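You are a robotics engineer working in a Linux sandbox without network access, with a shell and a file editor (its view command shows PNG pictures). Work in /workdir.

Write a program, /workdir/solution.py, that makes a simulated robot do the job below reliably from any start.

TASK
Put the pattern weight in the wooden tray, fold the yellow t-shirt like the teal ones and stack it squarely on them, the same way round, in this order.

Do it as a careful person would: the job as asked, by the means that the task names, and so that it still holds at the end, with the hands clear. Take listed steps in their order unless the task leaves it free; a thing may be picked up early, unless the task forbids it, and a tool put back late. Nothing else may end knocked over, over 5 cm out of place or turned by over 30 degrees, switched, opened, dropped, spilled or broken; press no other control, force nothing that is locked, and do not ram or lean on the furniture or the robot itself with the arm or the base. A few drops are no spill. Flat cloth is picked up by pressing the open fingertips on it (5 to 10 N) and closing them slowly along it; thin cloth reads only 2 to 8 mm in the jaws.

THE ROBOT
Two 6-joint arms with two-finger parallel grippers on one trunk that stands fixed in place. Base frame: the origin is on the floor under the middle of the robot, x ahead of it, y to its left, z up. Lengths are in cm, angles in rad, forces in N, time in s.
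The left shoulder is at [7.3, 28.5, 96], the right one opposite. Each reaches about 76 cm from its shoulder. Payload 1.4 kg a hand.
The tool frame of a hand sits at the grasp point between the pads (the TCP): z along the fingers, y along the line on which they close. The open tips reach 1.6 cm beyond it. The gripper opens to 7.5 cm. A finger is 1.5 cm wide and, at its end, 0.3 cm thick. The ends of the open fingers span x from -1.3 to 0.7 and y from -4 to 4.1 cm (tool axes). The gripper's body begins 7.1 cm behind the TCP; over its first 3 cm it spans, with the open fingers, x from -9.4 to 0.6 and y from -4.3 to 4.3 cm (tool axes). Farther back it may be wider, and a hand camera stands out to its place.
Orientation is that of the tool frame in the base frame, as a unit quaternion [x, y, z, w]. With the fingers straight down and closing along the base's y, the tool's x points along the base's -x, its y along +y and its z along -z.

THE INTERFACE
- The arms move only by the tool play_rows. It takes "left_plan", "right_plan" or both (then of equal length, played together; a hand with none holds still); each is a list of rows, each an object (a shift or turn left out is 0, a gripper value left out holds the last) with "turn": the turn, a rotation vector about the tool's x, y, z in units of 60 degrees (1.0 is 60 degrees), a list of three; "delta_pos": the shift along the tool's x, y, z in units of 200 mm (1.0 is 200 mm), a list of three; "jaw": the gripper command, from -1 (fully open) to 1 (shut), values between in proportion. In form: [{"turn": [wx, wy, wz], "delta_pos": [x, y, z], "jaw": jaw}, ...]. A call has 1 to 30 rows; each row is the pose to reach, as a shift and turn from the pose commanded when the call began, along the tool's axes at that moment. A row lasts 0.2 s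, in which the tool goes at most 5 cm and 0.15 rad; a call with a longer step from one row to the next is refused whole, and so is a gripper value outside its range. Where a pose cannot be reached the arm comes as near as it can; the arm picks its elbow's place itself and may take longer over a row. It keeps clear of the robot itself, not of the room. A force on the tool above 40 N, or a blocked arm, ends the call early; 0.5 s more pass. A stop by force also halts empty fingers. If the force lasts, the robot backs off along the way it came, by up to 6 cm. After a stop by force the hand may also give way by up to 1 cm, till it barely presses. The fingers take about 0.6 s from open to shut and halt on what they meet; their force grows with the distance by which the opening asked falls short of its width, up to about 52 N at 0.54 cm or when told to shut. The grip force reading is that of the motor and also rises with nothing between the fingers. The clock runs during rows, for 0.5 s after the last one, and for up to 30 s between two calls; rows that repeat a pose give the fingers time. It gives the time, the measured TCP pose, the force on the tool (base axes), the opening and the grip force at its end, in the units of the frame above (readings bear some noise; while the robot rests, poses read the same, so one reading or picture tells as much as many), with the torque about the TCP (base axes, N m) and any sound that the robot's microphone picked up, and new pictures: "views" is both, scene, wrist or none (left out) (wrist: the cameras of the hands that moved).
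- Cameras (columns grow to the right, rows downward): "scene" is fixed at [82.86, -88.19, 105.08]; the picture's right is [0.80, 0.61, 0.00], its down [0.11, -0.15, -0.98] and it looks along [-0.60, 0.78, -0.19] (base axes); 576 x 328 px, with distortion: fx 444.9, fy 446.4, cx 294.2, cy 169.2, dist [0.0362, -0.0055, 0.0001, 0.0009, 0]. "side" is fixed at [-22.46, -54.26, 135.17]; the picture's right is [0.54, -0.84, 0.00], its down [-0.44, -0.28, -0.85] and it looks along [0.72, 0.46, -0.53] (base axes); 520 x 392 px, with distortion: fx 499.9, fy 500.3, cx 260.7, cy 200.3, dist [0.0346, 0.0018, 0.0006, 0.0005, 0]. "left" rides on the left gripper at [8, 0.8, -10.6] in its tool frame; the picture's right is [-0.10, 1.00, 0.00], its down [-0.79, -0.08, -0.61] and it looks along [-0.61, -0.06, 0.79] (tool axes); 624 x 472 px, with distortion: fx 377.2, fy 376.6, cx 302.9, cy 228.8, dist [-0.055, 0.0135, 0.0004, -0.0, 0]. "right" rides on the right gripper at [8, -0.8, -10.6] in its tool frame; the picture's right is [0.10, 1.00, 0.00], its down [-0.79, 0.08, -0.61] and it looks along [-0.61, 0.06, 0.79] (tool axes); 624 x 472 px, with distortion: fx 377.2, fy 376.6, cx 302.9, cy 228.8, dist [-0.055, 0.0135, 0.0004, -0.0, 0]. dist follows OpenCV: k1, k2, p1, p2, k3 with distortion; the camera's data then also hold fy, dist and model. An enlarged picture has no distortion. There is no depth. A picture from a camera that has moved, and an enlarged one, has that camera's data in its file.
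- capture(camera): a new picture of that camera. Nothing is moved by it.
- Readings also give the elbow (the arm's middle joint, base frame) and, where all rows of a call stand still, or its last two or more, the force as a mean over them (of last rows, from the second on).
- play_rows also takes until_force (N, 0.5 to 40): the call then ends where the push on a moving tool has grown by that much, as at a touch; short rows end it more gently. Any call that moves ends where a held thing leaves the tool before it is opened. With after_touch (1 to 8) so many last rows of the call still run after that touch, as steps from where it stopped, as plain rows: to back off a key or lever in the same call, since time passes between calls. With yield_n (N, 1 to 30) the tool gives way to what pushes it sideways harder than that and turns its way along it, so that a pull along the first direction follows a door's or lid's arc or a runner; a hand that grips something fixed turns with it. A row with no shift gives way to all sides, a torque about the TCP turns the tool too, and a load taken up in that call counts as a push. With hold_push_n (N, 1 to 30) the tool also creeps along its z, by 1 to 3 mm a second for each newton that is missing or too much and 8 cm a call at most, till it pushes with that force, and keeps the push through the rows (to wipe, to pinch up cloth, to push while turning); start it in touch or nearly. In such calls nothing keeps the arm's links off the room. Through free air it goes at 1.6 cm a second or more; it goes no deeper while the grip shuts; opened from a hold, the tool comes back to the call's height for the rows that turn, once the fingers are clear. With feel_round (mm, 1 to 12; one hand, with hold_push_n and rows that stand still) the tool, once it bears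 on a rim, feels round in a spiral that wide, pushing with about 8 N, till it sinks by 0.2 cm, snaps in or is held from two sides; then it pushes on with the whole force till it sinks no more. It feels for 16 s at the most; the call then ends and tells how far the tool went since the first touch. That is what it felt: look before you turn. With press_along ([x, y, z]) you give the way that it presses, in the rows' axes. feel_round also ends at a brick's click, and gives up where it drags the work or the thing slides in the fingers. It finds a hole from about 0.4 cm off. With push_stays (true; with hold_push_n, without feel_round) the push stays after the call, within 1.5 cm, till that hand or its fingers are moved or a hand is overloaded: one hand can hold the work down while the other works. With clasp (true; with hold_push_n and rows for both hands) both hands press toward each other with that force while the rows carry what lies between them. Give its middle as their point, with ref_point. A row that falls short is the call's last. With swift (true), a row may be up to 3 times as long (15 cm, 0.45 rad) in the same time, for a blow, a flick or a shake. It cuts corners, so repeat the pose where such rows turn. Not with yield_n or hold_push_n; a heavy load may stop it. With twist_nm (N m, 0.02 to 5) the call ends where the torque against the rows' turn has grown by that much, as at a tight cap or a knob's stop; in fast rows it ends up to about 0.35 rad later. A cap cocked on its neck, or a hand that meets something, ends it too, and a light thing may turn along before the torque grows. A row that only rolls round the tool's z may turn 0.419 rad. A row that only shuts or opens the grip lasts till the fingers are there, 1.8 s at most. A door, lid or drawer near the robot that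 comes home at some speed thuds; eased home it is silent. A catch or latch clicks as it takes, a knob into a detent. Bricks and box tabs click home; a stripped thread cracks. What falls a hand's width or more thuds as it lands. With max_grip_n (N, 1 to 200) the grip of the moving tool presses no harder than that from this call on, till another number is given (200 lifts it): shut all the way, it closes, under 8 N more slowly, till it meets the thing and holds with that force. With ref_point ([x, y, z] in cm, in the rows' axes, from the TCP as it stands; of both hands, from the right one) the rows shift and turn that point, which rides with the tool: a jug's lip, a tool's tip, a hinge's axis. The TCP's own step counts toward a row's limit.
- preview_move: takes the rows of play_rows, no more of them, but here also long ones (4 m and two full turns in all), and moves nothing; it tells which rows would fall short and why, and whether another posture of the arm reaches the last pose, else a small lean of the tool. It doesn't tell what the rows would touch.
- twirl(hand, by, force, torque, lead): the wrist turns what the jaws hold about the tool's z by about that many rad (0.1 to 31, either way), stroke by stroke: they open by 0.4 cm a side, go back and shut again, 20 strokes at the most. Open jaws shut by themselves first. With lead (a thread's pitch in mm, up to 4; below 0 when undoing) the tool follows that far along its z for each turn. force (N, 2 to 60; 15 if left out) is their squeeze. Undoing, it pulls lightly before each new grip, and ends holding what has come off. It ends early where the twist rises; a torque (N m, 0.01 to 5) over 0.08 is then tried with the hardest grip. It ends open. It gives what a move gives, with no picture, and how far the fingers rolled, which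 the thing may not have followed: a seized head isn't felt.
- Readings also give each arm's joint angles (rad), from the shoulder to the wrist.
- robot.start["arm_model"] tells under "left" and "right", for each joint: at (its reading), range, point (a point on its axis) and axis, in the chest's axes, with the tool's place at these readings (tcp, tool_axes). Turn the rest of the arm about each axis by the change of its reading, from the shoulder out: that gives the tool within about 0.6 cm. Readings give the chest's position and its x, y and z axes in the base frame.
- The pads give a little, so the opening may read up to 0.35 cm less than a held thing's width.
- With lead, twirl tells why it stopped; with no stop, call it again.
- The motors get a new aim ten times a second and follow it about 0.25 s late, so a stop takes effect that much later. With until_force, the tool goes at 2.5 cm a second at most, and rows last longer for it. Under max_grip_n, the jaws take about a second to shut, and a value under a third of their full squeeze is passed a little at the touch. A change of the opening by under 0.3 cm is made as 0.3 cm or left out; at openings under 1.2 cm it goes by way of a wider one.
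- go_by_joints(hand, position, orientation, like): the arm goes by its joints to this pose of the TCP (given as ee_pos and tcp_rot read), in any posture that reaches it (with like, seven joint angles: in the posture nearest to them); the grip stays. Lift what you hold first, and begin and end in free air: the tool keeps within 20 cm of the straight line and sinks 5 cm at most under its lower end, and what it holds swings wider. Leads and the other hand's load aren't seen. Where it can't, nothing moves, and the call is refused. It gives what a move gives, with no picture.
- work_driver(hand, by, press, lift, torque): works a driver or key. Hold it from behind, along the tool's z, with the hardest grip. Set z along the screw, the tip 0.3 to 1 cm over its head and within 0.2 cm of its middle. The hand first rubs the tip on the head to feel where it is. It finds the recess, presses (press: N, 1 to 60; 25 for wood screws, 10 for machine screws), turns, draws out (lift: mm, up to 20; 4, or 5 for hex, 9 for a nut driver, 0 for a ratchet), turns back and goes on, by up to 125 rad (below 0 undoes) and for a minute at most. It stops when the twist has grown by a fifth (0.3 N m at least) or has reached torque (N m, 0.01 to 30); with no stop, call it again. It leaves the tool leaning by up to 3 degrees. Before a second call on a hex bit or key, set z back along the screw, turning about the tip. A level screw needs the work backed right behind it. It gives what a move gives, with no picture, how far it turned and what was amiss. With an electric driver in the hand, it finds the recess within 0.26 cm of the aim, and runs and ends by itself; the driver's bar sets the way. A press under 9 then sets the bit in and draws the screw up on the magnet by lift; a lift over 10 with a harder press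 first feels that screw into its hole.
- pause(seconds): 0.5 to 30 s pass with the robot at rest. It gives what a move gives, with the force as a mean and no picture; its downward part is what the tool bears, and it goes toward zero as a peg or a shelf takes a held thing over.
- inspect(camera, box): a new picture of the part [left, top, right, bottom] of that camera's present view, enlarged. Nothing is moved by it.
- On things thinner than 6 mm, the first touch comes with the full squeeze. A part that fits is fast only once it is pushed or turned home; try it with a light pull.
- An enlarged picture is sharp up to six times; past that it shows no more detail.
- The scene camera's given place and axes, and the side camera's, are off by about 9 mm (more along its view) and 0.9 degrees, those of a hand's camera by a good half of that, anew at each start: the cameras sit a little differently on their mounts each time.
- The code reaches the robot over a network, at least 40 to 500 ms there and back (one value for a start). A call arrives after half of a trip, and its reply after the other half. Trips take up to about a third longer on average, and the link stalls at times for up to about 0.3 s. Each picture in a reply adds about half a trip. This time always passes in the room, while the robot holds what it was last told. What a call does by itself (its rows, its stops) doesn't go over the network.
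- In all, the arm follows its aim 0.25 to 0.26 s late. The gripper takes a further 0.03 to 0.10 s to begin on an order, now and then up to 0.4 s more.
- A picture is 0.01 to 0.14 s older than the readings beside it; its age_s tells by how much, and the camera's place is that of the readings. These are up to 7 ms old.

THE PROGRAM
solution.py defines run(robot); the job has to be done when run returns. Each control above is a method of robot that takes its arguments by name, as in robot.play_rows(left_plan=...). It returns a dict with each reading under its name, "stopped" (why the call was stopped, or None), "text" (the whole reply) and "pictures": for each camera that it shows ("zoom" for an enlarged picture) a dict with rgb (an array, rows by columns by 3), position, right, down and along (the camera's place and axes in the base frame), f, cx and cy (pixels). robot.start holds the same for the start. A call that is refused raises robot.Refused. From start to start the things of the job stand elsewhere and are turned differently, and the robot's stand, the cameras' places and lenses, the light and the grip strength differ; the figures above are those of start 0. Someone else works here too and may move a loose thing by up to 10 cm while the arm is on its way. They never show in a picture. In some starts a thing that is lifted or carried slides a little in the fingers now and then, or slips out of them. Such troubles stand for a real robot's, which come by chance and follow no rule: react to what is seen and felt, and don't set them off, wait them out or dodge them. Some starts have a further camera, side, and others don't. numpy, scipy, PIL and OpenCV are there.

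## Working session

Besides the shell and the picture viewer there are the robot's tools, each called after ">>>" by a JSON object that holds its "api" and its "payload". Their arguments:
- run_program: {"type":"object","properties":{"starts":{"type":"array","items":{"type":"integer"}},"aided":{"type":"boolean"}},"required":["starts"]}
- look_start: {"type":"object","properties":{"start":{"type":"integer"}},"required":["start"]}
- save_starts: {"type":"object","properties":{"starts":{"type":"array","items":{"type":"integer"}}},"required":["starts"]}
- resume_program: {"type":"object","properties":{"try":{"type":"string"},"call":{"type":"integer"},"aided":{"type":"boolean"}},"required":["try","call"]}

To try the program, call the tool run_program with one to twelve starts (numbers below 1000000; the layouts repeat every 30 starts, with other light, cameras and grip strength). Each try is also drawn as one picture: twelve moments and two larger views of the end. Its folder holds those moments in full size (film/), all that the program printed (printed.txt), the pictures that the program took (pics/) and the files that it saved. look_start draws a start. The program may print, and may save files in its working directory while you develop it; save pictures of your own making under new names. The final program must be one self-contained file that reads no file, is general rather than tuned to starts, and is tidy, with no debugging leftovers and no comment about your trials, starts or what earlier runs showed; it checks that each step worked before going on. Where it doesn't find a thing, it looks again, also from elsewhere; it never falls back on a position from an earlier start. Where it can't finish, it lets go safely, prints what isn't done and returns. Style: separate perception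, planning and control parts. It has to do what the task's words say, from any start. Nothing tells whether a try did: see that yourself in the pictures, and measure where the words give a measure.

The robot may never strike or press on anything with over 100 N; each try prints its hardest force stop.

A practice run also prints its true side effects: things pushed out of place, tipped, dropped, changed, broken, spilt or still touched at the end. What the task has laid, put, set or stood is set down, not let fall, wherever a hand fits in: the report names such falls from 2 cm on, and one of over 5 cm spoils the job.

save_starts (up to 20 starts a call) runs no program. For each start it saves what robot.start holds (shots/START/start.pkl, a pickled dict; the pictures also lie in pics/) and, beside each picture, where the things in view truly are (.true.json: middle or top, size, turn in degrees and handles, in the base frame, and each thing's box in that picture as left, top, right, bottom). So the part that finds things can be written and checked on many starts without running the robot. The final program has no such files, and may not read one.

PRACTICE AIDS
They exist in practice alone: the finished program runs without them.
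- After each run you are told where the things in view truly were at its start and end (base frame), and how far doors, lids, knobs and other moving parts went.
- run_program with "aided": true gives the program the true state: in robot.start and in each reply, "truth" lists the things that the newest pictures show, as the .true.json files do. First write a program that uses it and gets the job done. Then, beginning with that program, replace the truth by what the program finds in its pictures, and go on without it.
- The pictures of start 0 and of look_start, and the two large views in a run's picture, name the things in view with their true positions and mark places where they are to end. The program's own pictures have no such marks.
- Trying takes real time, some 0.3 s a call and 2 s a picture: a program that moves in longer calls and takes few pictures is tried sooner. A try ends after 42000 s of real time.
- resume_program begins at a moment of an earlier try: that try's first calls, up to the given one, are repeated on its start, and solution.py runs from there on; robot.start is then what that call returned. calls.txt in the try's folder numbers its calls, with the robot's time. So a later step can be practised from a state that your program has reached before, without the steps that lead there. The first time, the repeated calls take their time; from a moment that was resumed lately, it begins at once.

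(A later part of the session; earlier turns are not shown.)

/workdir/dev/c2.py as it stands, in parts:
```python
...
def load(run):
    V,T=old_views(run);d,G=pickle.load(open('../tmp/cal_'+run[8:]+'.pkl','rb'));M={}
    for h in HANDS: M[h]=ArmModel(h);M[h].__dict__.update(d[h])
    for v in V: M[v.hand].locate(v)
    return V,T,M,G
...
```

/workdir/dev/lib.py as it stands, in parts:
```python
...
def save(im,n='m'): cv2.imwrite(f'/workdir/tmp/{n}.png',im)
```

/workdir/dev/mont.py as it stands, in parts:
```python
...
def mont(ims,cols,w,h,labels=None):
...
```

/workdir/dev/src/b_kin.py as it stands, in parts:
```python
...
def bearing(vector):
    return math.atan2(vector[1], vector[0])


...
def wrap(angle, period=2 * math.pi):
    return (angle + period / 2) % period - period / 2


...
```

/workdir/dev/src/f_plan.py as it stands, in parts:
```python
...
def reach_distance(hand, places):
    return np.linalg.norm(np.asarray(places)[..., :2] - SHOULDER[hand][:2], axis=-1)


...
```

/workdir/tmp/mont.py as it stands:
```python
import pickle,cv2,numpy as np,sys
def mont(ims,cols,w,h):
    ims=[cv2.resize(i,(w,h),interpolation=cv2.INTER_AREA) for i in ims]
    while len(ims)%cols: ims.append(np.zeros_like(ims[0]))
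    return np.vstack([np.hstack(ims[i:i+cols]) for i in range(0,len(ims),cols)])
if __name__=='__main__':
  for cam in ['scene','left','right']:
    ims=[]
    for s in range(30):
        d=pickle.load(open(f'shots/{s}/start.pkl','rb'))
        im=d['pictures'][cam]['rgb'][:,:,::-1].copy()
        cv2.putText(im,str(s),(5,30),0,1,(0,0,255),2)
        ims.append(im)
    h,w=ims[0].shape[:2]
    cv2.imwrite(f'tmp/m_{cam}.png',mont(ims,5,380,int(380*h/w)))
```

```bash
cd /workdir/dev; cat x6.py fake.py ld.py mont.py ed.py; ls ../runs/015_start11 ../runs/015_start11/film; cat ../runs/015_start11/log.txt | head -100
```

```text
def teal():
    return ' '.join('%s(%.1f %.1f %.0f)' % (k[-1], *t['centre'][:2], t['yaw'] + 90) for k, t in sorted(DEV.truth.items()) if 'teal' in k)
def push_pose(R, place, direction, face, tilt, most_w):
    yaw = direction + (math.pi if face > 0 else 0); t = -tilt * face
    yaw = R.outward('right', place) + wrap(yaw - R.outward('right', place))
    for lean in sorted(np.arange(-1.0, 1.0, 0.03), key=abs):
        p = Pose(at_height(place, 0.5), yaw, t, lean)
        if R.reaches('right', p) and R.reaches('right', p.moved(7 * UP)): return p
def stroke(b, F, half, s, dist, turn, P):
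    arms, R = b.arms, b.reach; d0 = F.angle + s * math.pi / 2
    n = int(dist / 1.0); c = F.origin.copy(); tr = []; a = d0
    face = P['face'] if s > 0 else P.get('back', -1)
    tilt = P['tilt'] if face > 0 else 0.4
    off = half + (0.7 if face > 0 else 1.3)
    pts = [(c - (off + k) * heading(a), a) for k in (2.5, 1.6, 0.8)]
    for i in range(n + 1):
        pts.append((c - off * heading(a), a)); c = c + heading(a + turn / n / 2); a += turn / n
    tr = [push_pose(R, p, a, face, tilt, P['w']) for p, a in pts]
    if any(t is None for t in tr): log('NOREACH', [t is None for t in tr]); tr = [t for t in tr if t]
    leans = ndimage.uniform_filter1d([t.lean for t in tr], 3, mode='nearest')
    ws = [min(P['w'], P['dz'] / max(abs(math.sin(l)), 1e-3)) for l in leans]; w = min(ws)
    for t, l in zip(tr, leans): t.lean = l; t.tip[2] = TABLE_Z + 0.4 + w / 2 * abs(math.sin(l))
    log('PUSH', s, 'w %.1f' % w, 'leans', leans[[0, -1]], 'r', reach_distance('right', tr[0].tip), 'expect', pts[-1][0] + off * heading(pts[-1][1]), round(math.degrees(pts[-1][1] - s * math.pi / 2)))
    arms.go({'right': tr[0].moved(7 * UP)}, w, settle=1); arms.slide({'right': tr[0]}, 12, views='wrist')
    for k in range(0, len(tr), 10):
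        arms.follow({'right': tr[k:k + 10]}, views='wrist'); log('   ', teal())
    arms.shift(['right'], np.append(-1.5 * heading(pts[-1][1]), 0), 8, views='both'); arms.shift(['right'], 8 * UP, 20)
    return pts[-1][0] + off * heading(pts[-1][1])
def see(b, c):
    ch = b.chart(c, 12, 3, 3.6, 8, ('right',)); dump_chart(ch, 'pile'); box = fit_box(ch.outline(find_teal(ch)))
    a = math.radians(DEV.truth['folded teal t-shirt']['yaw'] + 90); a += wrap(box.frame.angle - a, math.pi / 2)
    log('SEE', box.frame.origin, round(math.degrees(a)), box.size, teal()); return Frame(box.frame.origin, a)
VAR = {k: i for i, k in enumerate((7, 11, 14, 16, 19, 25, 26, 0))}
PS = [dict(turn=-0.5), dict(), dict(face=-1, turn=-0.5), dict(tilt=0.15, turn=-0.6), dict(w=0.5), dict(tilt=0.15), dict(dz=2.5), dict(face=-1)]
def body(robot):
    k = int(os.environ.get('K', VAR.get(DEV.layout, 0))); P = {**dict(face=1, tilt=0.0, w=7.5, dz=1.3, turn=0.0), **PS[k]}; log(P)
    b = Bench(robot); b.survey(); F = see(b, b.pile.frame.origin); t0 = teal()
    c = stroke(b, F, 9.0, 1, 15, P['turn'], P); F = see(b, c); t1 = teal()
    c = stroke(b, F, 9.0, -1, 15, -P['turn'], P); F = see(b, c); print(t0, '>', t1, '>', teal()); b.arms.rest()
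def run(robot): devrun(robot, body)
# dry run: kinematics only, pictures rendered from an ortho mosaic of an old run
from c4 import *
import runpy
class Fake:
    class Refused(Exception): pass
    def __init__(s,k):
        s.start=pickle.load(open(f'/workdir/shots/{k}/start.pkl','rb'))
        V,T,M,G=load(f'../runs/007_start{k}');prep(V,G);s.G=G
        s.ch=TableMap(V,Frame(np.array([50.,-8]),0),(110,170),6,0.7);s.im=rgb_of(s.ch.tones)[:,:,::-1].copy()
        s.im=np.clip(s.im+cv2.GaussianBlur(np.random.default_rng(0).normal(size=s.im.shape[:2])*14,(0,0),1.5)[...,None],0,255).astype(np.uint8)
        s.start['truth']=list(T.values());s.st=dict(s.start);s.pose={h:forward(h,read_joints(s.start,h)) for h in HANDS}
        s.v={h:View(h,s.start['pictures'][h],read_joints(s.start,h),0,0) for h in HANDS};s.weight=True
    def rep(s,views=()):
        r=dict(s.st);r['pictures']={};r['text']=''
        for h in HANDS:
            q=inverse(h,*s.pose[h]);sg=SIDE[h]
            r[h+'_joint angles']=[-sg*q[0],q[1],0,q[2],q[3],sg*q[4]+math.pi/2,-sg*q[5]]
            if h in views:
                v=s.v[h];p,R=s.pose[h];v.place=p+R@v.mount[0];v.axes=R@v.mount[1]
                if not hasattr(v,'rr'): v.rr=v.rays(np.moveaxis(np.indices((472,624))[::-1],0,-1).reshape(-1,2))
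                c=s.ch.cells(meet_plane(v.place,v.rr@v.axes.T,0.3)).reshape(472,624,2)[...,::-1].astype(np.float32)
                im=cv2.remap(s.im,np.ascontiguousarray(c),None,cv2.INTER_LINEAR,borderValue=(170,170,170));im[s.G[h]]=30
                r['pictures'][h]=dict(s.start['pictures'][h],rgb=im,position=v.place,right=v.axes[:,0],down=v.axes[:,1],along=v.axes[:,2])
        return r
    def paint(s,P):
        if not hasattr(s,'bg'):
            m=grown(is_yellow(s.ch.tones),10);s.bg=s.im.copy();s.bg[m]=np.median(s.im[is_bare(s.ch.tones)],0)
        s.im=s.bg.copy();cv2.fillPoly(s.im,[np.round(s.ch.cells(P)[:,::-1]).astype(np.int32)],(190,158,60));s.weight=False
    def go_by_joints(s,hand,position,orientation,like=None):
        s.pose[hand]=(np.array(position),Rotation.from_quat(orientation).as_matrix());return s.rep()
    def pause(s,seconds): return s.rep()
    def play_rows(s,**k):
        mv=[]
        for h in HANDS:
            if h+'_plan' not in k: continue
            mv.append(h);p0,R0=s.pose[h];pp,Rp=p0,R0;assert len(k[h+'_plan'])<=30
            for i,r in enumerate(k[h+'_plan']):
                p=p0+R0@np.array(r['delta_pos'])*20;R=R0@rot_vec(np.array(r['turn'])*np.pi/3)
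                if length(p-pp)>15 or length(turn_between(Rp,R))>0.45: print('TOO LONG',h,i,p)
                if inverse(h,p,R) is None: print('UNREACH',h,p)
                pp,Rp=p,R
                if 'jaw' in r: w=(1-r['jaw'])*3.75;s.st[h+'_gripper_width']=max(w,4.7 if s.weight else 0.4)
            s.pose[h]=(p,R);n=len(k[h+'_plan'])
        g=arm_gap(*(inverse(h,*s.pose[h]) for h in HANDS))
        if g<0: print('GAP',round(g,1))
        s.st['time_s']+=0.2*n+0.6
        return s.rep(mv if k.get('views') in('wrist','both') else ())
if __name__=='__main__':
    for k in sys.argv[1:]:
        os.chdir('/workdir/dev');f=Fake(int(k));os.makedirs('/workdir/tmp/fake',exist_ok=True);os.chdir('/workdir/tmp/fake');runpy.run_path(os.environ.get('S','/workdir/solution.py'))['run'](f);print(k,f.st['time_s'])
from lib import *
import glob
def rgb_of(t):
    g=t[...,2];return np.clip(np.exp(np.stack([g-t[...,1],g,g+t[...,0]],-1))*190-8,0,255).astype(np.uint8)
def poly(im,ch,P,col,closed=True,k=1): cv2.polylines(im,[np.round(ch.cells(P)[:,::-1]*k).astype(np.int32)],closed,col,1,cv2.LINE_AA)
def unslim(s,whites=None):
    v=View.__new__(View);v.__dict__.update(s);v.rgb=cv2.imdecode(s['jpg'],1)
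    if s['free'] is not None: v.free=np.unpackbits(s['free'])[:v.rgb.shape[0]*v.rgb.shape[1]].reshape(v.rgb.shape[:2])>0
    if whites: v.tones=log_tones(v.rgb)-whites[v.hand]
    return v
def load_chart(f,scale=None,size=None,frame=None,height=None):
    d=pickle.load(open(f,'rb'));V=[unslim(s,d['whites']) for s in d['views']]
    size=size or np.array(d['shape'])/d['scale']
    return TableMap(V,frame or Frame(*d['frame']),size,scale or d['scale'],d['height'] if height is None else height),d['truth']
import cv2,numpy as np,sys,os
def mont(ims,cols,w,h,labels=None):
    out=[]
    for k,i in enumerate(ims):
        s=min(w/i.shape[1],h/i.shape[0]);j=cv2.resize(i,None,fx=s,fy=s,interpolation=cv2.INTER_AREA if s<1 else cv2.INTER_CUBIC)
        if j.ndim==2: j=cv2.cvtColor(j,cv2.COLOR_GRAY2BGR)
        c=np.zeros((h,w,3),np.uint8);c[:j.shape[0],:j.shape[1]]=j[:h,:w]
        if labels: cv2.putText(c,labels[k],(3,14),0,0.5,(0,0,255),1,cv2.LINE_AA)
        out.append(c)
    while len(out)%cols: out.append(np.zeros_like(out[0]))
    return np.vstack([np.hstack(out[i:i+cols]) for i in range(0,len(out),cols)])
if __name__=='__main__':
    cols,w,h=map(int,sys.argv[1:4]);fs=sys.argv[4:]
    cv2.imwrite('/workdir/tmp/m.png',mont([cv2.imread(f) for f in fs],cols,w,h,[os.path.basename(f)[:-4] for f in fs]))
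def sub(f,a,b,n=1):
    s=open(f).read(); assert a in s,(f,a); open(f,'w').write(s.replace(a,b,n))
def between(f,a,b,new):
    s=open(f).read(); i=s.index(a); j=s.index(b,i) if b else len(s); open(f,'w').write(s[:i]+new+s[j:])
../runs/015_start11:
calls.txt
ch01_heap.pkl
ch01_heap.png
ch02_r0.pkl
ch02_r0.png
ch03_r1.pkl
ch03_r1.png
ch04_r2.pkl
ch04_r2.png
ch05_r3.pkl
ch05_r3.png
ch06_s1.pkl
ch06_s1.png
ch07_s-1.pkl
ch07_s-1.png
ch08_strip.pkl
ch08_strip.png
ch09_half.pkl
ch09_half.png
ch10_pile.pkl
ch10_pile.png
ch11_end.pkl
ch11_end.png
film
film.png
log.txt
pics
printed.txt
solution.py
survey.pkl

../runs/015_start11/film:
00_0s.png
01_26s.png
02_53s.png
03_83s.png
04_108s.png
05_143s.png
06_171s.png
07_203s.png
08_238s.png
09_313s.png
10_389s.png
11_457s.png
{'w': 4.0, 'wf': 3.0, 'wc': 4.0, 'lean': 0.6, 'lc': 0.0, 'ins': 1.1, 'hin': 1.5, 'sx': 27.0, 'f': 'b', 'v': 25, 'L2': 1, 'L3': 1}
1 t2 +1.8 R1 survey/rest/travel |l [24.9 29.9 24.8] e[ 0.  -0.1 -0.1] F[1 0 1] w7.51 |r [ 24.5 -30.3  24.6] e[-0.5 -0.3 -0.2] F[2 0 2] w7.51 g44 
2 t3 +0.8 R2 survey/rest/anchor |l [25.1 29.9 24.7] e[ 0.2 -0.1 -0.1] F[ 3 -1  3] w7.51 |r [ 24.6 -30.   24.7] e[-0.3 -0.  -0.2] F[ 0 -1  0] w7.51 g43 
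3 t3 +0.8 R2 survey/rest/anchor |l [25.1 29.9 24.9] e[ 0.2 -0.1  0. ] F[ 3 -2  2] w7.51 |r [ 24.6 -30.   24.7] e[-0.3 -0.  -0.2] F[-1 -1 -1] w7.51 g43 
4 t6 +2.4 R5 body/survey/travel |l [38.3 18.3 18. ] e[ 0.4 -0.1 -0.1] F[-4  2 -2] w7.51 |r [ 38.5 -41.9  18.2] e[ 0.6 -0.3  0.1] F[-5  2  0] w7.51 g41 
5 t9 +3.1 R8 body/survey/travel |l [34.1 15.1 26.5] e[-0.1 -0.1 -1. ] F[ 1 -3  1] w7.51 |r [ 34.6 -59.6  27.3] e[-0.1  0.1 -0.5] F[-2  4 -3] w7.51 g20 
6 t12 +2.7 R10 body/survey/travel |l [30.9  5.4 38.9] e[-0.   0.1  0.1] F[ 1  0 -2] w7.51 |r [ 21.7 -57.5  34.7] e[-0.3  0.2 -0.3] F[ 4 -1  2] w7.51 g21 
7 t16 +4.5 R14 body/survey/travel |l [34.6  1.8 18.5] e[-0.1 -0.2  0.2] F[-5  3 -2] w7.51 |r [ 37.5 -43.2  34.2] e[-0.3  0.1 -0.3] F[ 0  1 -2] w7.51 g29 
8 t19 +2.5 R17 body/survey/travel |l [31.7 -6.4 39.8] e[ 0.2 -0.3 -0. ] F[ 1 -1 -1] w7.51 |r [ 36.3 -31.1  34.2] e[-0.2 -0.   0.1] F[ 1 -1  1] w7.51 g24 
9 t21 +2.3 R20 body/survey/travel |l [38.3  6.8 47.1] e[ 0.1  0.2 -0.4] F[4 0 3] w7.51 |r [ 40.2 -23.9  52.1] e[-0.4 -0.3  0.2] F[-2  0 -4] w7.51 g31 
10 t23 +2.5 R22 body/survey/travel |l [35.4 24.5 27.1] e[-0.2 -0.3  0.1] F[4 0 1] w7.51 |r [39.6 -1.8 40.2] e[-0.4 -0.1  0.3] F[-6 -2 -4] w7.51 g21 
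11 t26 +2.5 R24 body/survey/travel |l [40.4 20.5 23.6] e[-0.4  0.2 -0.6] F[-1  1  2] w7.51 |r [ 40.8 -10.4  18.8] e[-0.2  0.   0.4] F[-1  0  1] w7.51 g23 
12 t29 +3.3 R27 body/survey/travel |l [58.2 22.3 18.6] e[-0.2 -0.   0.3] F[-8  2 -2] w7.51 |r [ 36.1 -20.2  26. ] e[-0.1 -0.2 -0.4] F[2 3 0] w7.51 g11 
13 t32 +2.7 R30 body/survey/travel |l [28.5 28.3 24.2] e[-0.1  0.3 -0.2] F[ 4 -1  1] w7.51 |r [34.2 -8.9 41.5] e[-0.1 -0.  -0. ] F[ 0  0 -2] w7.51 g19 
14 t35 +3.3 R32 body/survey/travel |l [35.3 31.3 31.2] e[-0.3  0.2 -0.2] F[ 3 -2  2] w7.51 |r [ 58.  -22.2  18.7] e[-0.3  0.2  0.4] F[-7 -3 -2] w7.51 g25 
15 t38 +2.3 R34 survey/rest/travel |l [24.7 30.1 25.1] e[-0.2  0.1  0.2] F[ 2 -1  3] w7.51 |r [ 24.7 -30.1  24.8] e[-0.2 -0.1 -0. ] F[2 0 2] w7.51 g43 
misfit 0.532797661613363 friction [[0.29, 1.14, 0.67, 0.42, 0.86, 0.43], [0.27, 0.9, 0.73, 0.57, 0.9, 0.55]] options 3598
weight [ 46.7 -21.7] [48.1, -22.6, 75.8] tray Box(frame=Frame(origin=array([48.2, 22.7]), angle=np.float64(3.1443499959695)), size=array([19., 12.])) table Frame(origin=array([26.7,  0.5]), angle=np.float64(0.017453292519943295))
16 t48 +10.2 R72 pick_up/go/travel |r [ 46.4 -21.7  11.5] e[-0.3 -0.1 -0.5] F[-6 -2 -2] w7.51 
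17 t49 +1.6 R74 pick_up/slide/follow |r [ 46.4 -21.8   7.7] e[-0.3 -0.1 -0.3] F[1 0 2] w7.51 
18 t51 +1.7 R76 pick_up/slide/follow |r [ 46.6 -21.9   4.4] e[-0.3  0.  -0.1] F[-1 -1  2] w7.51 
19 t53 +1.9 R77 pick_up/slide/follow |r [ 46.7 -22.1   0.5] e[-0.2  0.   0.2] F[-1  0  1] w7.51 
20 t55 +1.7 R79 move_on/pick_up/jaws |r [ 46.7 -22.1   0.4] e[-0.2 -0.   0.1] F[-3  0  2] w4.59 
21 t56 +1.8 R80 carry/slide/follow |r [ 46.4 -22.3   5.2] e[-0.5 -0.1 -1.5] F[ 0 -1 -5] w4.59 
22 t59 +2.4 R83 move_on/carry/follow |r [ 33.6 -20.3   1.6] e[-0.4 -0.3 -0.4] F[ 2  2 -4] w4.59 
23 t61 +2.4 R85 move_on/carry/follow |r [30.  -2.2  4.3] e[-0.  -0.2 -0.6] F[-2 -4 -2] w4.59 
24 t63 +1.6 R87 move_on/carry/follow |r [34.   5.8  1.2] e[ 0.  -0.2 -0.7] F[-5 -6 -1] w4.59 
25 t64 +1.4 R88 carry/slide/follow |r [34.1  5.8  0.6] e[ 0.1 -0.2  0.5] F[2 3 5] w4.59 
26 t66 +1.6 R90 carry/let_go/jaws |r [34.   5.9  0.7] e[ 0.  -0.1  0.5] F[0 0 0] w7.48 
27 t67 +1.4 R91 shift/slide/follow |r [34.2  6.  12.2] e[0.2 0.  0.1] F[-1 -2  0] w7.48 
28 t70 +3.2 R93 chart/photograph/travel |r [34.2 -0.2 28.9] e[ 0.1 -0.  -0.2] F[2 5 3] w7.48 
29 t73 +2.9 R95 photograph/rest/travel |r [ 23.7 -29.3  24.1] e[-0.2  0.2  0.2] F[2 1 2] w7.48 
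30 t76 +3.2 R97 chart/photograph/travel |l [33.2 15.2 30.4] e[ 0.1  0.1 -0.3] F[-3 -1 -3] w7.51 
31 t81 +4.8 R100 chart/photograph/travel |l [32.6  4.8 26.9] e[ 0.3 -0.5 -0.5] F[ 2 -2  2] w7.51 
32 t84 +2.2 R102 chart/photograph/travel |l [45.7 16.4 24.4] e[-0.  -0.1 -0.4] F[-3  2 -1] w7.51 
33 t86 +2.2 R105 chart/photograph/travel |l [43.5 18.4 33.1] e[ 0.2  0.  -0.1] F[-4  4 -4] w7.51 
34 t88 +2.5 R107 chart/photograph/travel |l [56.  23.2 29.7] e[-0.2  0.4  0.1] F[-5  2 -3] w7.51 
35 t91 +2.6 R108 pick_up/go/travel |l [33.6  6.5 11.4] e[-0.2  0.5 -0.6] F[ 4 -4  0] w7.51 
36 t92 +1.7 R110 pick_up/slide/follow |l [33.5  6.2  7.7] e[-0.2  0.2 -0.3] F[2 0 2] w7.51 
37 t94 +1.7 R112 pick_up/slide/follow |l [34.   5.7  4.3] e[-0.1  0.  -0.2] F[0 0 2] w7.51 
38 t96 +1.9 R113 pick_up/slide/follow |l [33.9  5.8  0.3] e[-0.1 -0.   0. ] F[-1  0  2] w7.51 
39 t98 +1.4 R114 move_on/pick_up/jaws |l [33.9  5.8  0.3] e[-0.1 -0.   0. ] F[0 1 3] w4.62 
40 t98 +1.0 R115 carry/slide/follow |l [33.6  6.   0.7] e[-0.4  0.2 -1.2] F[ 0 -1 -6] w4.62 
41 t101 +2.3 R118 move_on/carry/follow |l [46.1 20.4  3.5] e[ 0.1  0.2 -0.5] F[-5  2 -2] w4.62 
42 t102 +1.0 R118 move_on/carry/follow |l [48.1 22.6  3.6] e[-0.   0.  -0.5] F[-7  2 -2] w4.62 
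43 t103 +1.0 R120 move_on/carry/is_over_tray |l [48.  22.7  3.6] e[-0.1  0.1 -0.5] F[-7  1 -2] w4.62 
44 t105 +1.9 R122 carry/slide/follow |l [48.2 22.6  0.7] e[0.1 0.  0.2] F[2 0 2] w4.62 
45 t107 +2.1 R123 carry/let_go/jaws |l [48.2 22.6  0.7] e[0.1 0.  0.2] F[0 0 0] w7.51 
46 t108 +1.2 R124 shift/slide/follow |l [48.8 22.5 12.6] e[ 0.7 -0.   0. ] F[ 0  1 -1] w7.51 
47 t111 +2.7 R126 chart/photograph/travel |l [42.7 19.9 28.9] e[ 0.2 -0.1 -0. ] F[4 1 2] w7.51 
48 t115 +4.3 R129 chart/photograph/travel |l [46.  26.6 29. ] e[-0.3  0.3 -0.2] F[ 4 -1  2] w7.51 
49 t117 +2.0 R131 chart/photograph/travel |l [44.8 19.9 36.9] e[-0.1  0.3  0.4] F[ 3 -2  3] w7.51 
site Frame(origin=array([31., -6.]), angle=np.float64(0.0))
50 t123 +6.0 R136 chart/photograph/travel |l [48.4 -1.2 25.6] e[ 0.1 -0.1  0.1] F[-4  1 -1] w7.51 
51 t126 +2.8 R138 photograph/rest/travel |l [23.5 29.8 24. ] e[ 0.3 -0.3  0.1] F[ 2 -1  2] w7.51 
52 t129 +3.0 R140 chart/photograph/travel |r [ 41.  -13.3  28.8] e[ 0.4 -0.1  0.1] F[-4 -3 -3] w7.48 
53 t133 +4.3 R143 chart/photograph/travel |r [39.6 -5.9 29.6] e[ 0.   0.3 -0. ] F[0 0 0] w7.48 
CHART ch01_heap call 53
LOOK heap (0.26, 7.0) area 293 score 0 None
PINCH {'left': (array([45.3,  3.4]), -5, 1), 'right': (array([ 53.1, -15.8]), 22, 7)}
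54 t136 +3.0 R145 pinch/go/travel |l [45.1  3.5 10.2] e[-0.2  0.1  0.2] F[-8  5 -1] w4.00 |r [ 53.2 -15.8  10.1] e[ 0.  -0.   0.1] F[-9 -3 -1] w4.00 g3 
55 t138 +2.2 R168 relay/pinch/follow |l [45.4  2.9  0.1] e[ 0.1 -0.4  1.1] F[0 0 5] w4.00 |r [ 53.3 -15.8  -0.3] e[0.2 0.1 0.7] F[-2  0  4] w4.00 g2 
56 t140 +1.5 R205 relay/pinch/follow |l [45.4  2.8  0.1] e[ 0.1 -0.5  1.1] F[-3  0  4] w0.41 |r [ 53.3 -15.8  -0.3] e[0.2 0.1 0.7] F[-6 -1  2] w0.27 g2 
LAY 34.5 1.0 41.5 {'left': np.float64(-0.48318599702717036), 'right': np.float64(0.0)}
57 t143 +2.8 R248 relay/glide/follow |l [65.   3.8 41.2] e[-0.5 -0.3 -0.3] F[ 4 -2  2] w0.41 |r [ 65.6 -15.7  41.6] e[0.1 0.4 0.1] F[-7 -2 -6] w0.27 g12 
58 t144 +1.2 R266 relay/glide/follow |l [64.9  4.7 42. ] e[-0.6 -1.2  0.5] F[ 0 -2 -1] w0.41 |r [ 65.4 -15.9  41. ] e[-0.1  2.  -0.5] F[7 5 4] w0.27 g14 
d 20.913667991235798 HANG {'name': 'yellow t-shirt', 'centre': [66.8, -3.2, 106.3], 'corners': [[64.4, -16.6, 115.6], [67.7, -17.4, 115.5], [73.9, 2.7, 101.8], [63.7, 5.5, 115.9]], 'top_z': 120.1, 'own_corners': [[63.7, -14.1, 92.4], [66.7, 3.9, 85.6], [72.5, 4.7, 101.3], [69.4, -15.2, 112.1]], 'lies_open': 0.13, 'neck': [66.7, 4.4, 117.6]}
59 t148 +3.8 R313 relay/glide/follow |l [28.7  3.9  0.8] e[ 0.7 -0.5  0.8] F[ 4 -2  2] w0.41 |r [ 27.7 -16.    0. ] e[-0.3  0.4  0. ] F[ 3  1 -1] w0.27 g2 
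60 t149 +1.4 R331 relay/release/jaws |l [28.6  3.9  0.8] e[ 0.6 -0.6  0.8] F[ 2 -2  0] w4.02 |r [ 27.6 -16.1  -0. ] e[-0.4  0.4 -0. ] F[ 3  1 -1] w3.97 g2 
61 t150 +1.1 R340 shift/slide/follow |l [28.8  3.2 10.6] e[ 0.8 -1.2  0.6] F[0 0 0] w4.02 |r [ 28.9 -15.4  10.2] e[0.9 1.  0.2] F[0 0 0] w3.97 g2 
62 t152 +1.7 R346 photograph/rest/travel |r [ 24.  -29.3  24.1] e[0.1 0.1 0.1] F[ 1  1 -2] w7.48 
63 t155 +3.0 R348 chart/photograph/travel |l [29.9  5.3 37.6] e[ 0.1 -0.3 -0.1] F[ 1  0 -2] w7.51 
64 t157 +2.3 R350 chart/photograph/travel |l [44.3  8.1 43.6] e[ 0.1 -0.1 -0.2] F[-5  0 -5] w7.51 
65 t162 +4.8 R354 chart/photograph/travel |l [43.3 -3.9 33.7] e[-0.1  0.3 -0.3] F[-3  6 -3] w7.51 
66 t165 +3.1 R355 photograph/rest/travel |l [23.1 30.  24. ] e[-0.   0.   0.1] F[2 0 2] w7.51 
67 t168 +3.4 R358 chart/photograph/travel |r [36.9 -5.1 39.7] e[-0.1 -0.1 -0.7] F[-1 -4 -4] w7.48 
68 t171 +2.2 R360 chart/photograph/travel |r [46.1 -9.2 40. ] e[ 0.3 -0.2  0. ] F[-4 -4 -6] w7.48 
CHART ch02_r0 call 68
LOOK r0 (0.6, 4.6) area 685 score 36 Frame(origin=array([53.6, -8.4]), angle=np.float64(2.827433388230814))
PINCH {'left': (array([55.7,  2.9]), -20, 21), 'right': (array([ 48.3, -17.4]), -20, 0)}
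69 t174 +3.4 R362 pinch/go/travel |l [55.5  3.2  6. ] e[-0.2  0.3  0. ] F[-8  4  1] w4.00 |r [ 48.2 -17.6   6. ] e[-0.1 -0.2  0. ] F[-2 -1  1] w3.97 g8 
70 t176 +2.2 R374 relay/pinch/follow |l [55.9  2.7  0.1] e[ 0.2 -0.2  1.1] F[1 0 4] w4.00 |r [ 48.5 -17.4  -0.5] e[ 0.2 -0.   0.5] F[-2 -1  4] w3.97 g8 
71 t178 +1.5 R393 relay/pinch/follow |l [56.   2.5  0. ] e[ 0.2 -0.4  1. ] F[-7  3  3] w0.35 |r [ 48.5 -17.1  -0.5] e[0.2 0.3 0.5] F[-1  1  2] w0.35 g7 
LAY 34.3 1.2000000000000028 41.3 {'left': np.float64(-4.440892098500626e-16), 'right': np.float64(0.0)}
72 t180 +2.7 R424 relay/glide/follow |l [65.2  4.  39.7] e[-0.1 -0.5 -1.6] F[ 8 -6  4] w0.32 |r [ 64.4 -16.4  41.4] e[-0.9  0.2  0.1] F[3 2 4] w0.32 g6 
73 t182 +1.5 R441 relay/glide/follow |l [64.7  4.8 41.9] e[-0.6 -1.5  0.6] F[-5  0 -5] w0.32 |r [ 64.9 -16.6  41.6] e[-0.4  1.7  0.3] F[-5  0 -5] w0.32 g9 
d 21.732127516972742 HANG {'name': 'yellow t-shirt', 'centre': [64.2, -5.9, 98.0], 'corners': [[58.0, 4.9, 89.6], [64.0, -21.1, 87.3], [67.2, -20.4, 87.2], [63.6, 9.7, 88.9]], 'top_z': 118.2, 'own_corners': [[66.7, -15.7, 114.3], [66.0, 5.1, 116.2], [62.5, 9.2, 87.9], [65.3, -20.5, 86.1]], 'lies_open': 0.18, 'neck': [64.9, -3.6, 79.3]}
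74 t186 +3.6 R483 relay/glide/follow |l [32.9  4.   0.6] e[ 0.7 -0.8  0.6] F[ 3 -3  0] w0.32 |r [ 32.6 -16.5   0.3] e[0.4 0.4 0.3] F[3 1 0] w0.32 g5 
75 t186 +1.0 R497 relay/release/jaws |l [32.5  4.3  0.4] e[ 0.3 -0.6  0.4] F[3 0 0] w4.02 |r [ 32.3 -16.7   0.1] e[0.1 0.2 0.1] F[ 3  1 -2] w4.02 g5 
76 t188 +1.1 R506 shift/slide/follow |l [32.4  4.5 10.1] e[ 0.2 -0.4  0.1] F[1 1 1] w4.02 |r [ 33.  -16.2  10. ] e[ 0.8  0.7 -0. ] F[ 1 -1  0] w4.02 g6 
77 t189 +1.6 R509 photograph/rest/travel |r [ 24.2 -29.3  24.1] e[0.3 0.2 0.2] F[2 1 2] w7.51 
78 t192 +3.0 R511 chart/photograph/travel |l [44.2  8.2 43.8] e[-0.1  0.   0. ] F[ 1 -1 -1] w7.51 
79 t197 +4.4 R514 chart/photograph/travel |l [41.9 -1.9 33.4] e[-0.1  0.2  0.3] F[-1  2  0] w7.51 
80 t200 +3.0 R516 photograph/rest/travel |l [23.1 29.8 23.9] e[-0.1 -0.2 -0.1] F[2 0 2] w7.51 
81 t203 +3.4 R518 chart/photograph/travel |r [ 37.2 -15.   37. ] e[ 0.1  0.3 -0.4] F[-1 -4 -2] w7.51 
82 t205 +2.2 R520 chart/photograph/travel |r [39.2 -0.4 43.9] e[-0.2  0.3  0.1] F[-1 -6 -6] w7.51 
83 t210 +4.9 R523 chart/photograph/travel |r [ 54.7 -14.3  34.8] e[0.1 0.2 0.2] F[-3  1  0] w7.51 
CHART ch03_r1 call 83
LOOK r1 (0.7, 3.7) area 820 score 40 Frame(origin=array([23.1, -8.2]), angle=np.float64(0.22689280275926285))
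PINCH {'left': (array([51.8, 10. ]), 19, 5), 'right': (array([58.5, -9.9]), 19, 21)}
```

```bash
cd /workdir/dev; python3 mont.py 4 380 380 ../runs/015_start11/ch*.png; cp ../tmp/m.png ../tmp/m1.png; python3 mont.py 4 300 300 ../runs/015_start*/ch01_heap.png; cp ../tmp/m.png ../tmp/m2.png
```

```text
(no output)
```

View /workdir/tmp/m1.png

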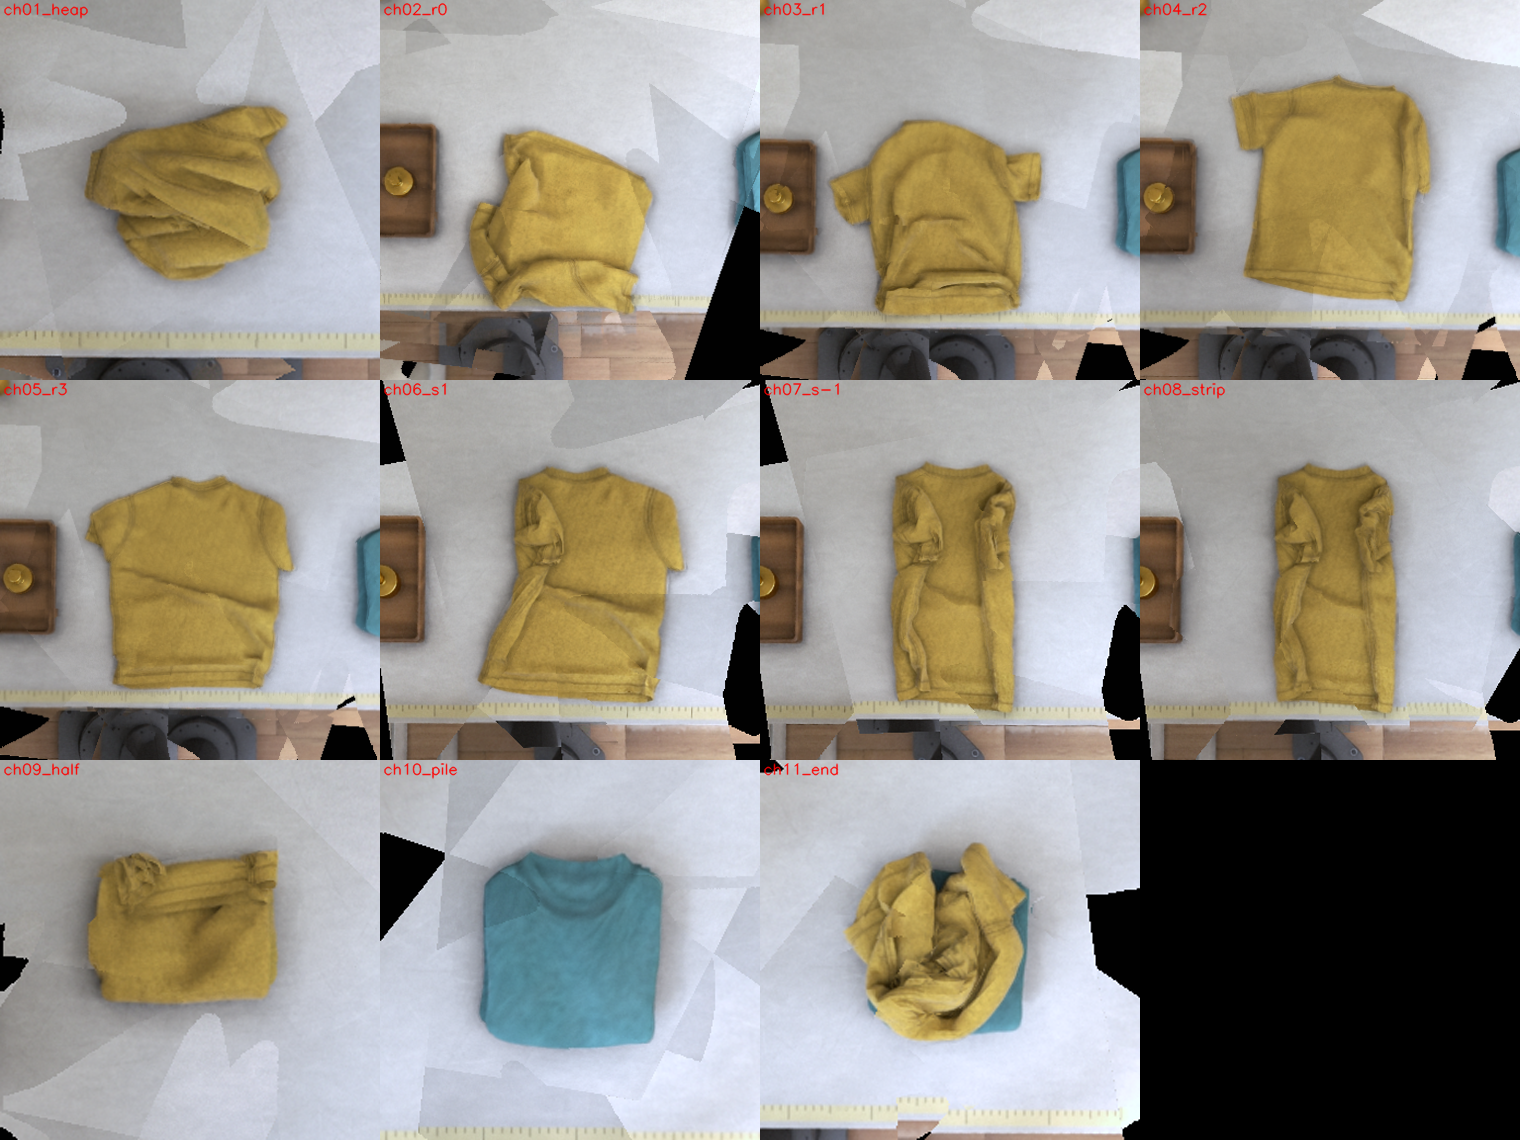

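View /workdir/start0/pics/000_side.png

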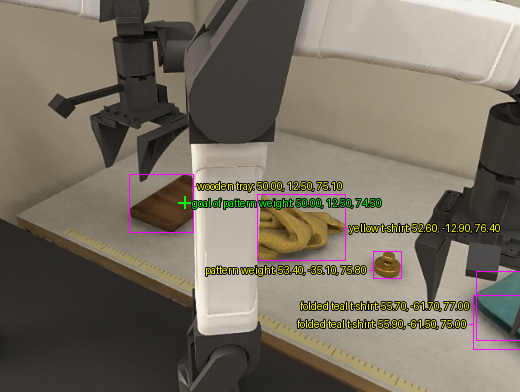

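```bash
cd /workdir/dev; cat lib.py; ls ../shots | tr '\n' ' '; cat > t7.py <<'E'
from lib import *
import glob
def truth(k):
    T={}
    for f in glob.glob(f'/workdir/shots/{k}/**/*.true.json',recursive=True):
        d=json.load(open(f))
        for t in (d if isinstance(d,list) else d.get('things',[])):
            if 'centre' in t: T[t['name']]=t
    return T
if __name__=='__main__':
  for k in range(30):
    T=truth(k)
    if not T: print(k,'none');continue
    p=T.get('folded teal t-shirt');tr=T.get('wooden tray')
    c=np.array(p['centre'][:2]) if p else None
    print(k,'tray',tr and tr['centre'][:2],tr and tr['yaw'],'pile',c,p and round(wrap(p['yaw']+90,360)),'r %.0f out %.0f rl %.0f'%(reach_distance('right',c),math.degrees(bearing(c-(6,-30))),reach_distance('left',c)) if p else '', [ (n,t['centre'][:2]) for n,t in T.items() if n not in('folded teal t-shirt','wooden tray','yellow t-shirt','pattern weight')])
E
python3 t7.py
```

```text
import glob as _g,pickle,time,json,sys,os
for _f in sorted(_g.glob('/workdir/dev/src/*.py')): exec(compile(open(_f).read(),_f,'exec'))
np.set_printoptions(precision=2,suppress=True,linewidth=170)
from mont import mont
def save(im,n='m'): cv2.imwrite(f'/workdir/tmp/{n}.png',im)
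0 1 10 11 12 13 14 15 16 17 18 19 2 20 21 22 23 24 25 26 27 28 29 3 4 5 6 7 8 9 0 tray [50.0, 12.5] -90.0 pile [ 55.9 -61.5] -29 r 59 out -32 rl 104 []
1 tray [45.0, 17.5] -90.0 pile None None  []
2 tray [45.0, 17.5] -90.0 pile [ 41.9 -47.9] 17 r 40 out -27 rl 86 []
3 tray [45.0, 17.5] -90.0 pile [ 42.9 -50.9] 31 r 42 out -30 rl 89 []
4 tray [15.9, 47.7] -45.0 pile None None  []
5 tray [55.0, 22.5] -90.0 pile [ 53.7 -52.1] 26 r 53 out -25 rl 95 []
6 tray [50.0, 32.5] -90.0 pile [ 51.4 -36.5] -39 r 46 out -8 rl 81 []
7 tray [35.0, 27.5] -90.0 pile [ 37.2 -48.8] 34 r 36 out -31 rl 85 []
8 tray [45.0, 12.5] -90.0 pile [ 56.4 -56.7] -9 r 57 out -28 rl 100 []
9 tray [35.0, 17.5] -90.0 pile [ 40.8 -58.7] 23 r 45 out -40 rl 95 []
10 tray [35.0, 27.5] -90.0 pile [ 38.1 -43.8] 14 r 35 out -23 rl 80 []
11 tray [50.0, 22.5] -90.0 pile [ 50.2 -43.4] -4 r 46 out -17 rl 86 []
12 tray [45.0, 17.5] -90.0 pile [ 51.2 -43.7] 34 r 47 out -17 rl 86 []
13 tray [55.0, 17.5] -90.0 pile [ 54.2 -43. ] 22 r 50 out -15 rl 87 []
14 tray [50.0, 22.5] -90.0 pile [ 49.1 -44.3] 27 r 45 out -18 rl 86 []
15 tray [45.0, 22.5] -90.0 pile [ 46.2 -52.5] 28 r 46 out -29 rl 92 []
16 tray [50.0, 27.5] -90.0 pile None None  []
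17 tray [65.4, 1.8] -135.0 pile [ 27.6 -53.7] -9 r 32 out -48 rl 86 []
18 tray [50.0, 12.5] -90.0 pile None None  []
19 tray [40.0, 22.5] -90.0 pile [ 50.  -49.5] 2 r 48 out -24 rl 91 []
20 tray [35.0, 17.5] -90.0 pile [ 42.5 -55.1] -13 r 44 out -35 rl 93 []
21 tray [45.0, 27.5] -90.0 pile [ 47.7 -47.8] -7 r 45 out -23 rl 88 []
22 tray [45.0, 17.5] -90.0 pile [ 48.7 -56. ] 36 r 50 out -31 rl 96 []
23 tray [15.9, 47.7] -45.0 pile None None  []
24 tray [40.0, 22.5] -90.0 pile [ 46.2 -50.2] 20 r 45 out -27 rl 90 []
25 tray [45.0, 22.5] -90.0 pile None None  []
26 tray [50.0, 22.5] -90.0 pile [ 54.7 -51.6] 10 r 53 out -24 rl 95 []
27 tray [55.0, 37.5] -90.0 pile [ 57.2 -31.6] -28 r 51 out -2 rl 80 []
28 tray [50.0, 12.5] -90.0 pile [ 48.2 -56.7] 9 r 50 out -32 rl 96 []
29 tray [50.0, 17.5] -90.0 pile [ 44.1 -54.6] 10 r 45 out -33 rl 93 []
```

```bash
cd /workdir/dev; ls ../shots/1 ../shots/1/*| head -20; grep -l . ../runs/007_start1/* 2>/dev/null | head; cat c4.py | head -30; python3 - <<'E'
from lib import *
import glob
for k in (1,4,16,18,23,25):
    for f in glob.glob(f'/workdir/runs/*_start{k}/*.pkl'):
        try:
            d=pickle.load(open(f,'rb'))
        except Exception as e: continue
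        T=d.get('truth') if isinstance(d,dict) else None
        if isinstance(T,dict) and 'folded teal t-shirt' in T: print(k,T['folded teal t-shirt']);break
E
```

```text
../shots/1/start.pkl

../shots/1:
pics
start.pkl

../shots/1/pics:
000_left.json
000_left.png
000_left.true.json
000_right.json
000_right.png
000_right.true.json
000_scene.json
000_scene.png
000_scene.true.json
000_side.json
000_side.png
000_side.true.json
../runs/007_start1/calls.txt
../runs/007_start1/film.png
../runs/007_start1/log.pkl
../runs/007_start1/log.txt
../runs/007_start1/printed.txt
../runs/007_start1/solution.py
from c2 import *
def prep(V,G):
    for h in HANDS:
        w=table_tone([v for v in V if v.hand==h],G[h])
        for v in V:
            if v.hand==h: v.tones=log_tones(v.rgb)-w.astype(np.float32);v.free=~grown(G[h],7)
def rgb_of(t):
    g=t[...,2];return np.clip(np.exp(np.stack([g-t[...,1],g,g+t[...,0]],-1))*190-8,0,255).astype(np.uint8)
def poly(im,ch,P,col,closed=True,k=1): cv2.polylines(im,[np.round(ch.cells(P)[:,::-1]*k).astype(np.int32)],closed,col,1,cv2.LINE_AA)
if __name__=='__main__':
  ims=[];lab=[]
  for run in sorted(glob.glob('../runs/007_*')):
    V,T,M,G=load(run);prep(V,G);t0=time.time()
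    ch=TableMap(V,Frame(np.array([50.,-8]),0),(96,156),3,1.0)
    w=find_weight(ch);tr=find_tray(ch);te=find_teal(ch);cl=find_cloth(ch,[(w,2.8)])
    tb,top=find_table(ch,ch.places[cl].mean(0))
    g=lambda n:np.array(T[n]['centre'][:2])
    pc=TableMap(V,Frame(ch.places[te].mean(0),0),(32,32),8,3.0);pb=fit_box(pc.outline(find_teal(pc)))
    print(run[-8:],'w',w-g('pattern weight'),'tray',tr and (tr.frame.origin-g('wooden tray'),tr.size),'pile',pb.frame.origin-g('folded teal t-shirt'),pb.size,round(wrap(math.degrees(pb.frame.angle)-T['folded teal t-shirt']['yaw']-90,180),1),'edge',tb.local(g('wooden tray')),round(math.degrees(tb.angle),1),'%.1fs'%(time.time()-t0),T.get('beeswax',{}).get('size'))
    im=rgb_of(pc.tones);poly(im,pc,pb.corners(),(0,0,255));ims.append(im);lab.append(run[-8:])
  save(mont(ims,6,256,256,lab))
16 {'name': 'folded teal t-shirt', 'centre': [48.7, -39.5, 77.0], 'size': [18.0, 19.9, 2.0], 'yaw': -76.0, 'tilt': 0, 'foot_top_z': [76.0, 78.1]}
25 {'name': 'folded teal t-shirt', 'centre': [57.0, -53.0, 77.0], 'size': [18.0, 19.9, 2.0], 'yaw': -91.0, 'tilt': 0, 'foot_top_z': [76.0, 78.1]}
```

```bash
cd /workdir/dev; python3 - <<'E'
from lib import *
import glob
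ims=[];lab=[]
for k in (7,10,19,21,24,26,6):
    for f in sorted(glob.glob(f'../runs/015_start{k}/ch*_r?.png')+glob.glob(f'../runs/015_start{k}/ch*_strip.png')):
        ims.append(cv2.imread(f)[20:-20,20:-20]);lab.append(f'{k} '+os.path.basename(f)[5:-4])
save(mont(ims,6,260,260,lab))
E
```

```text
(no output)
```

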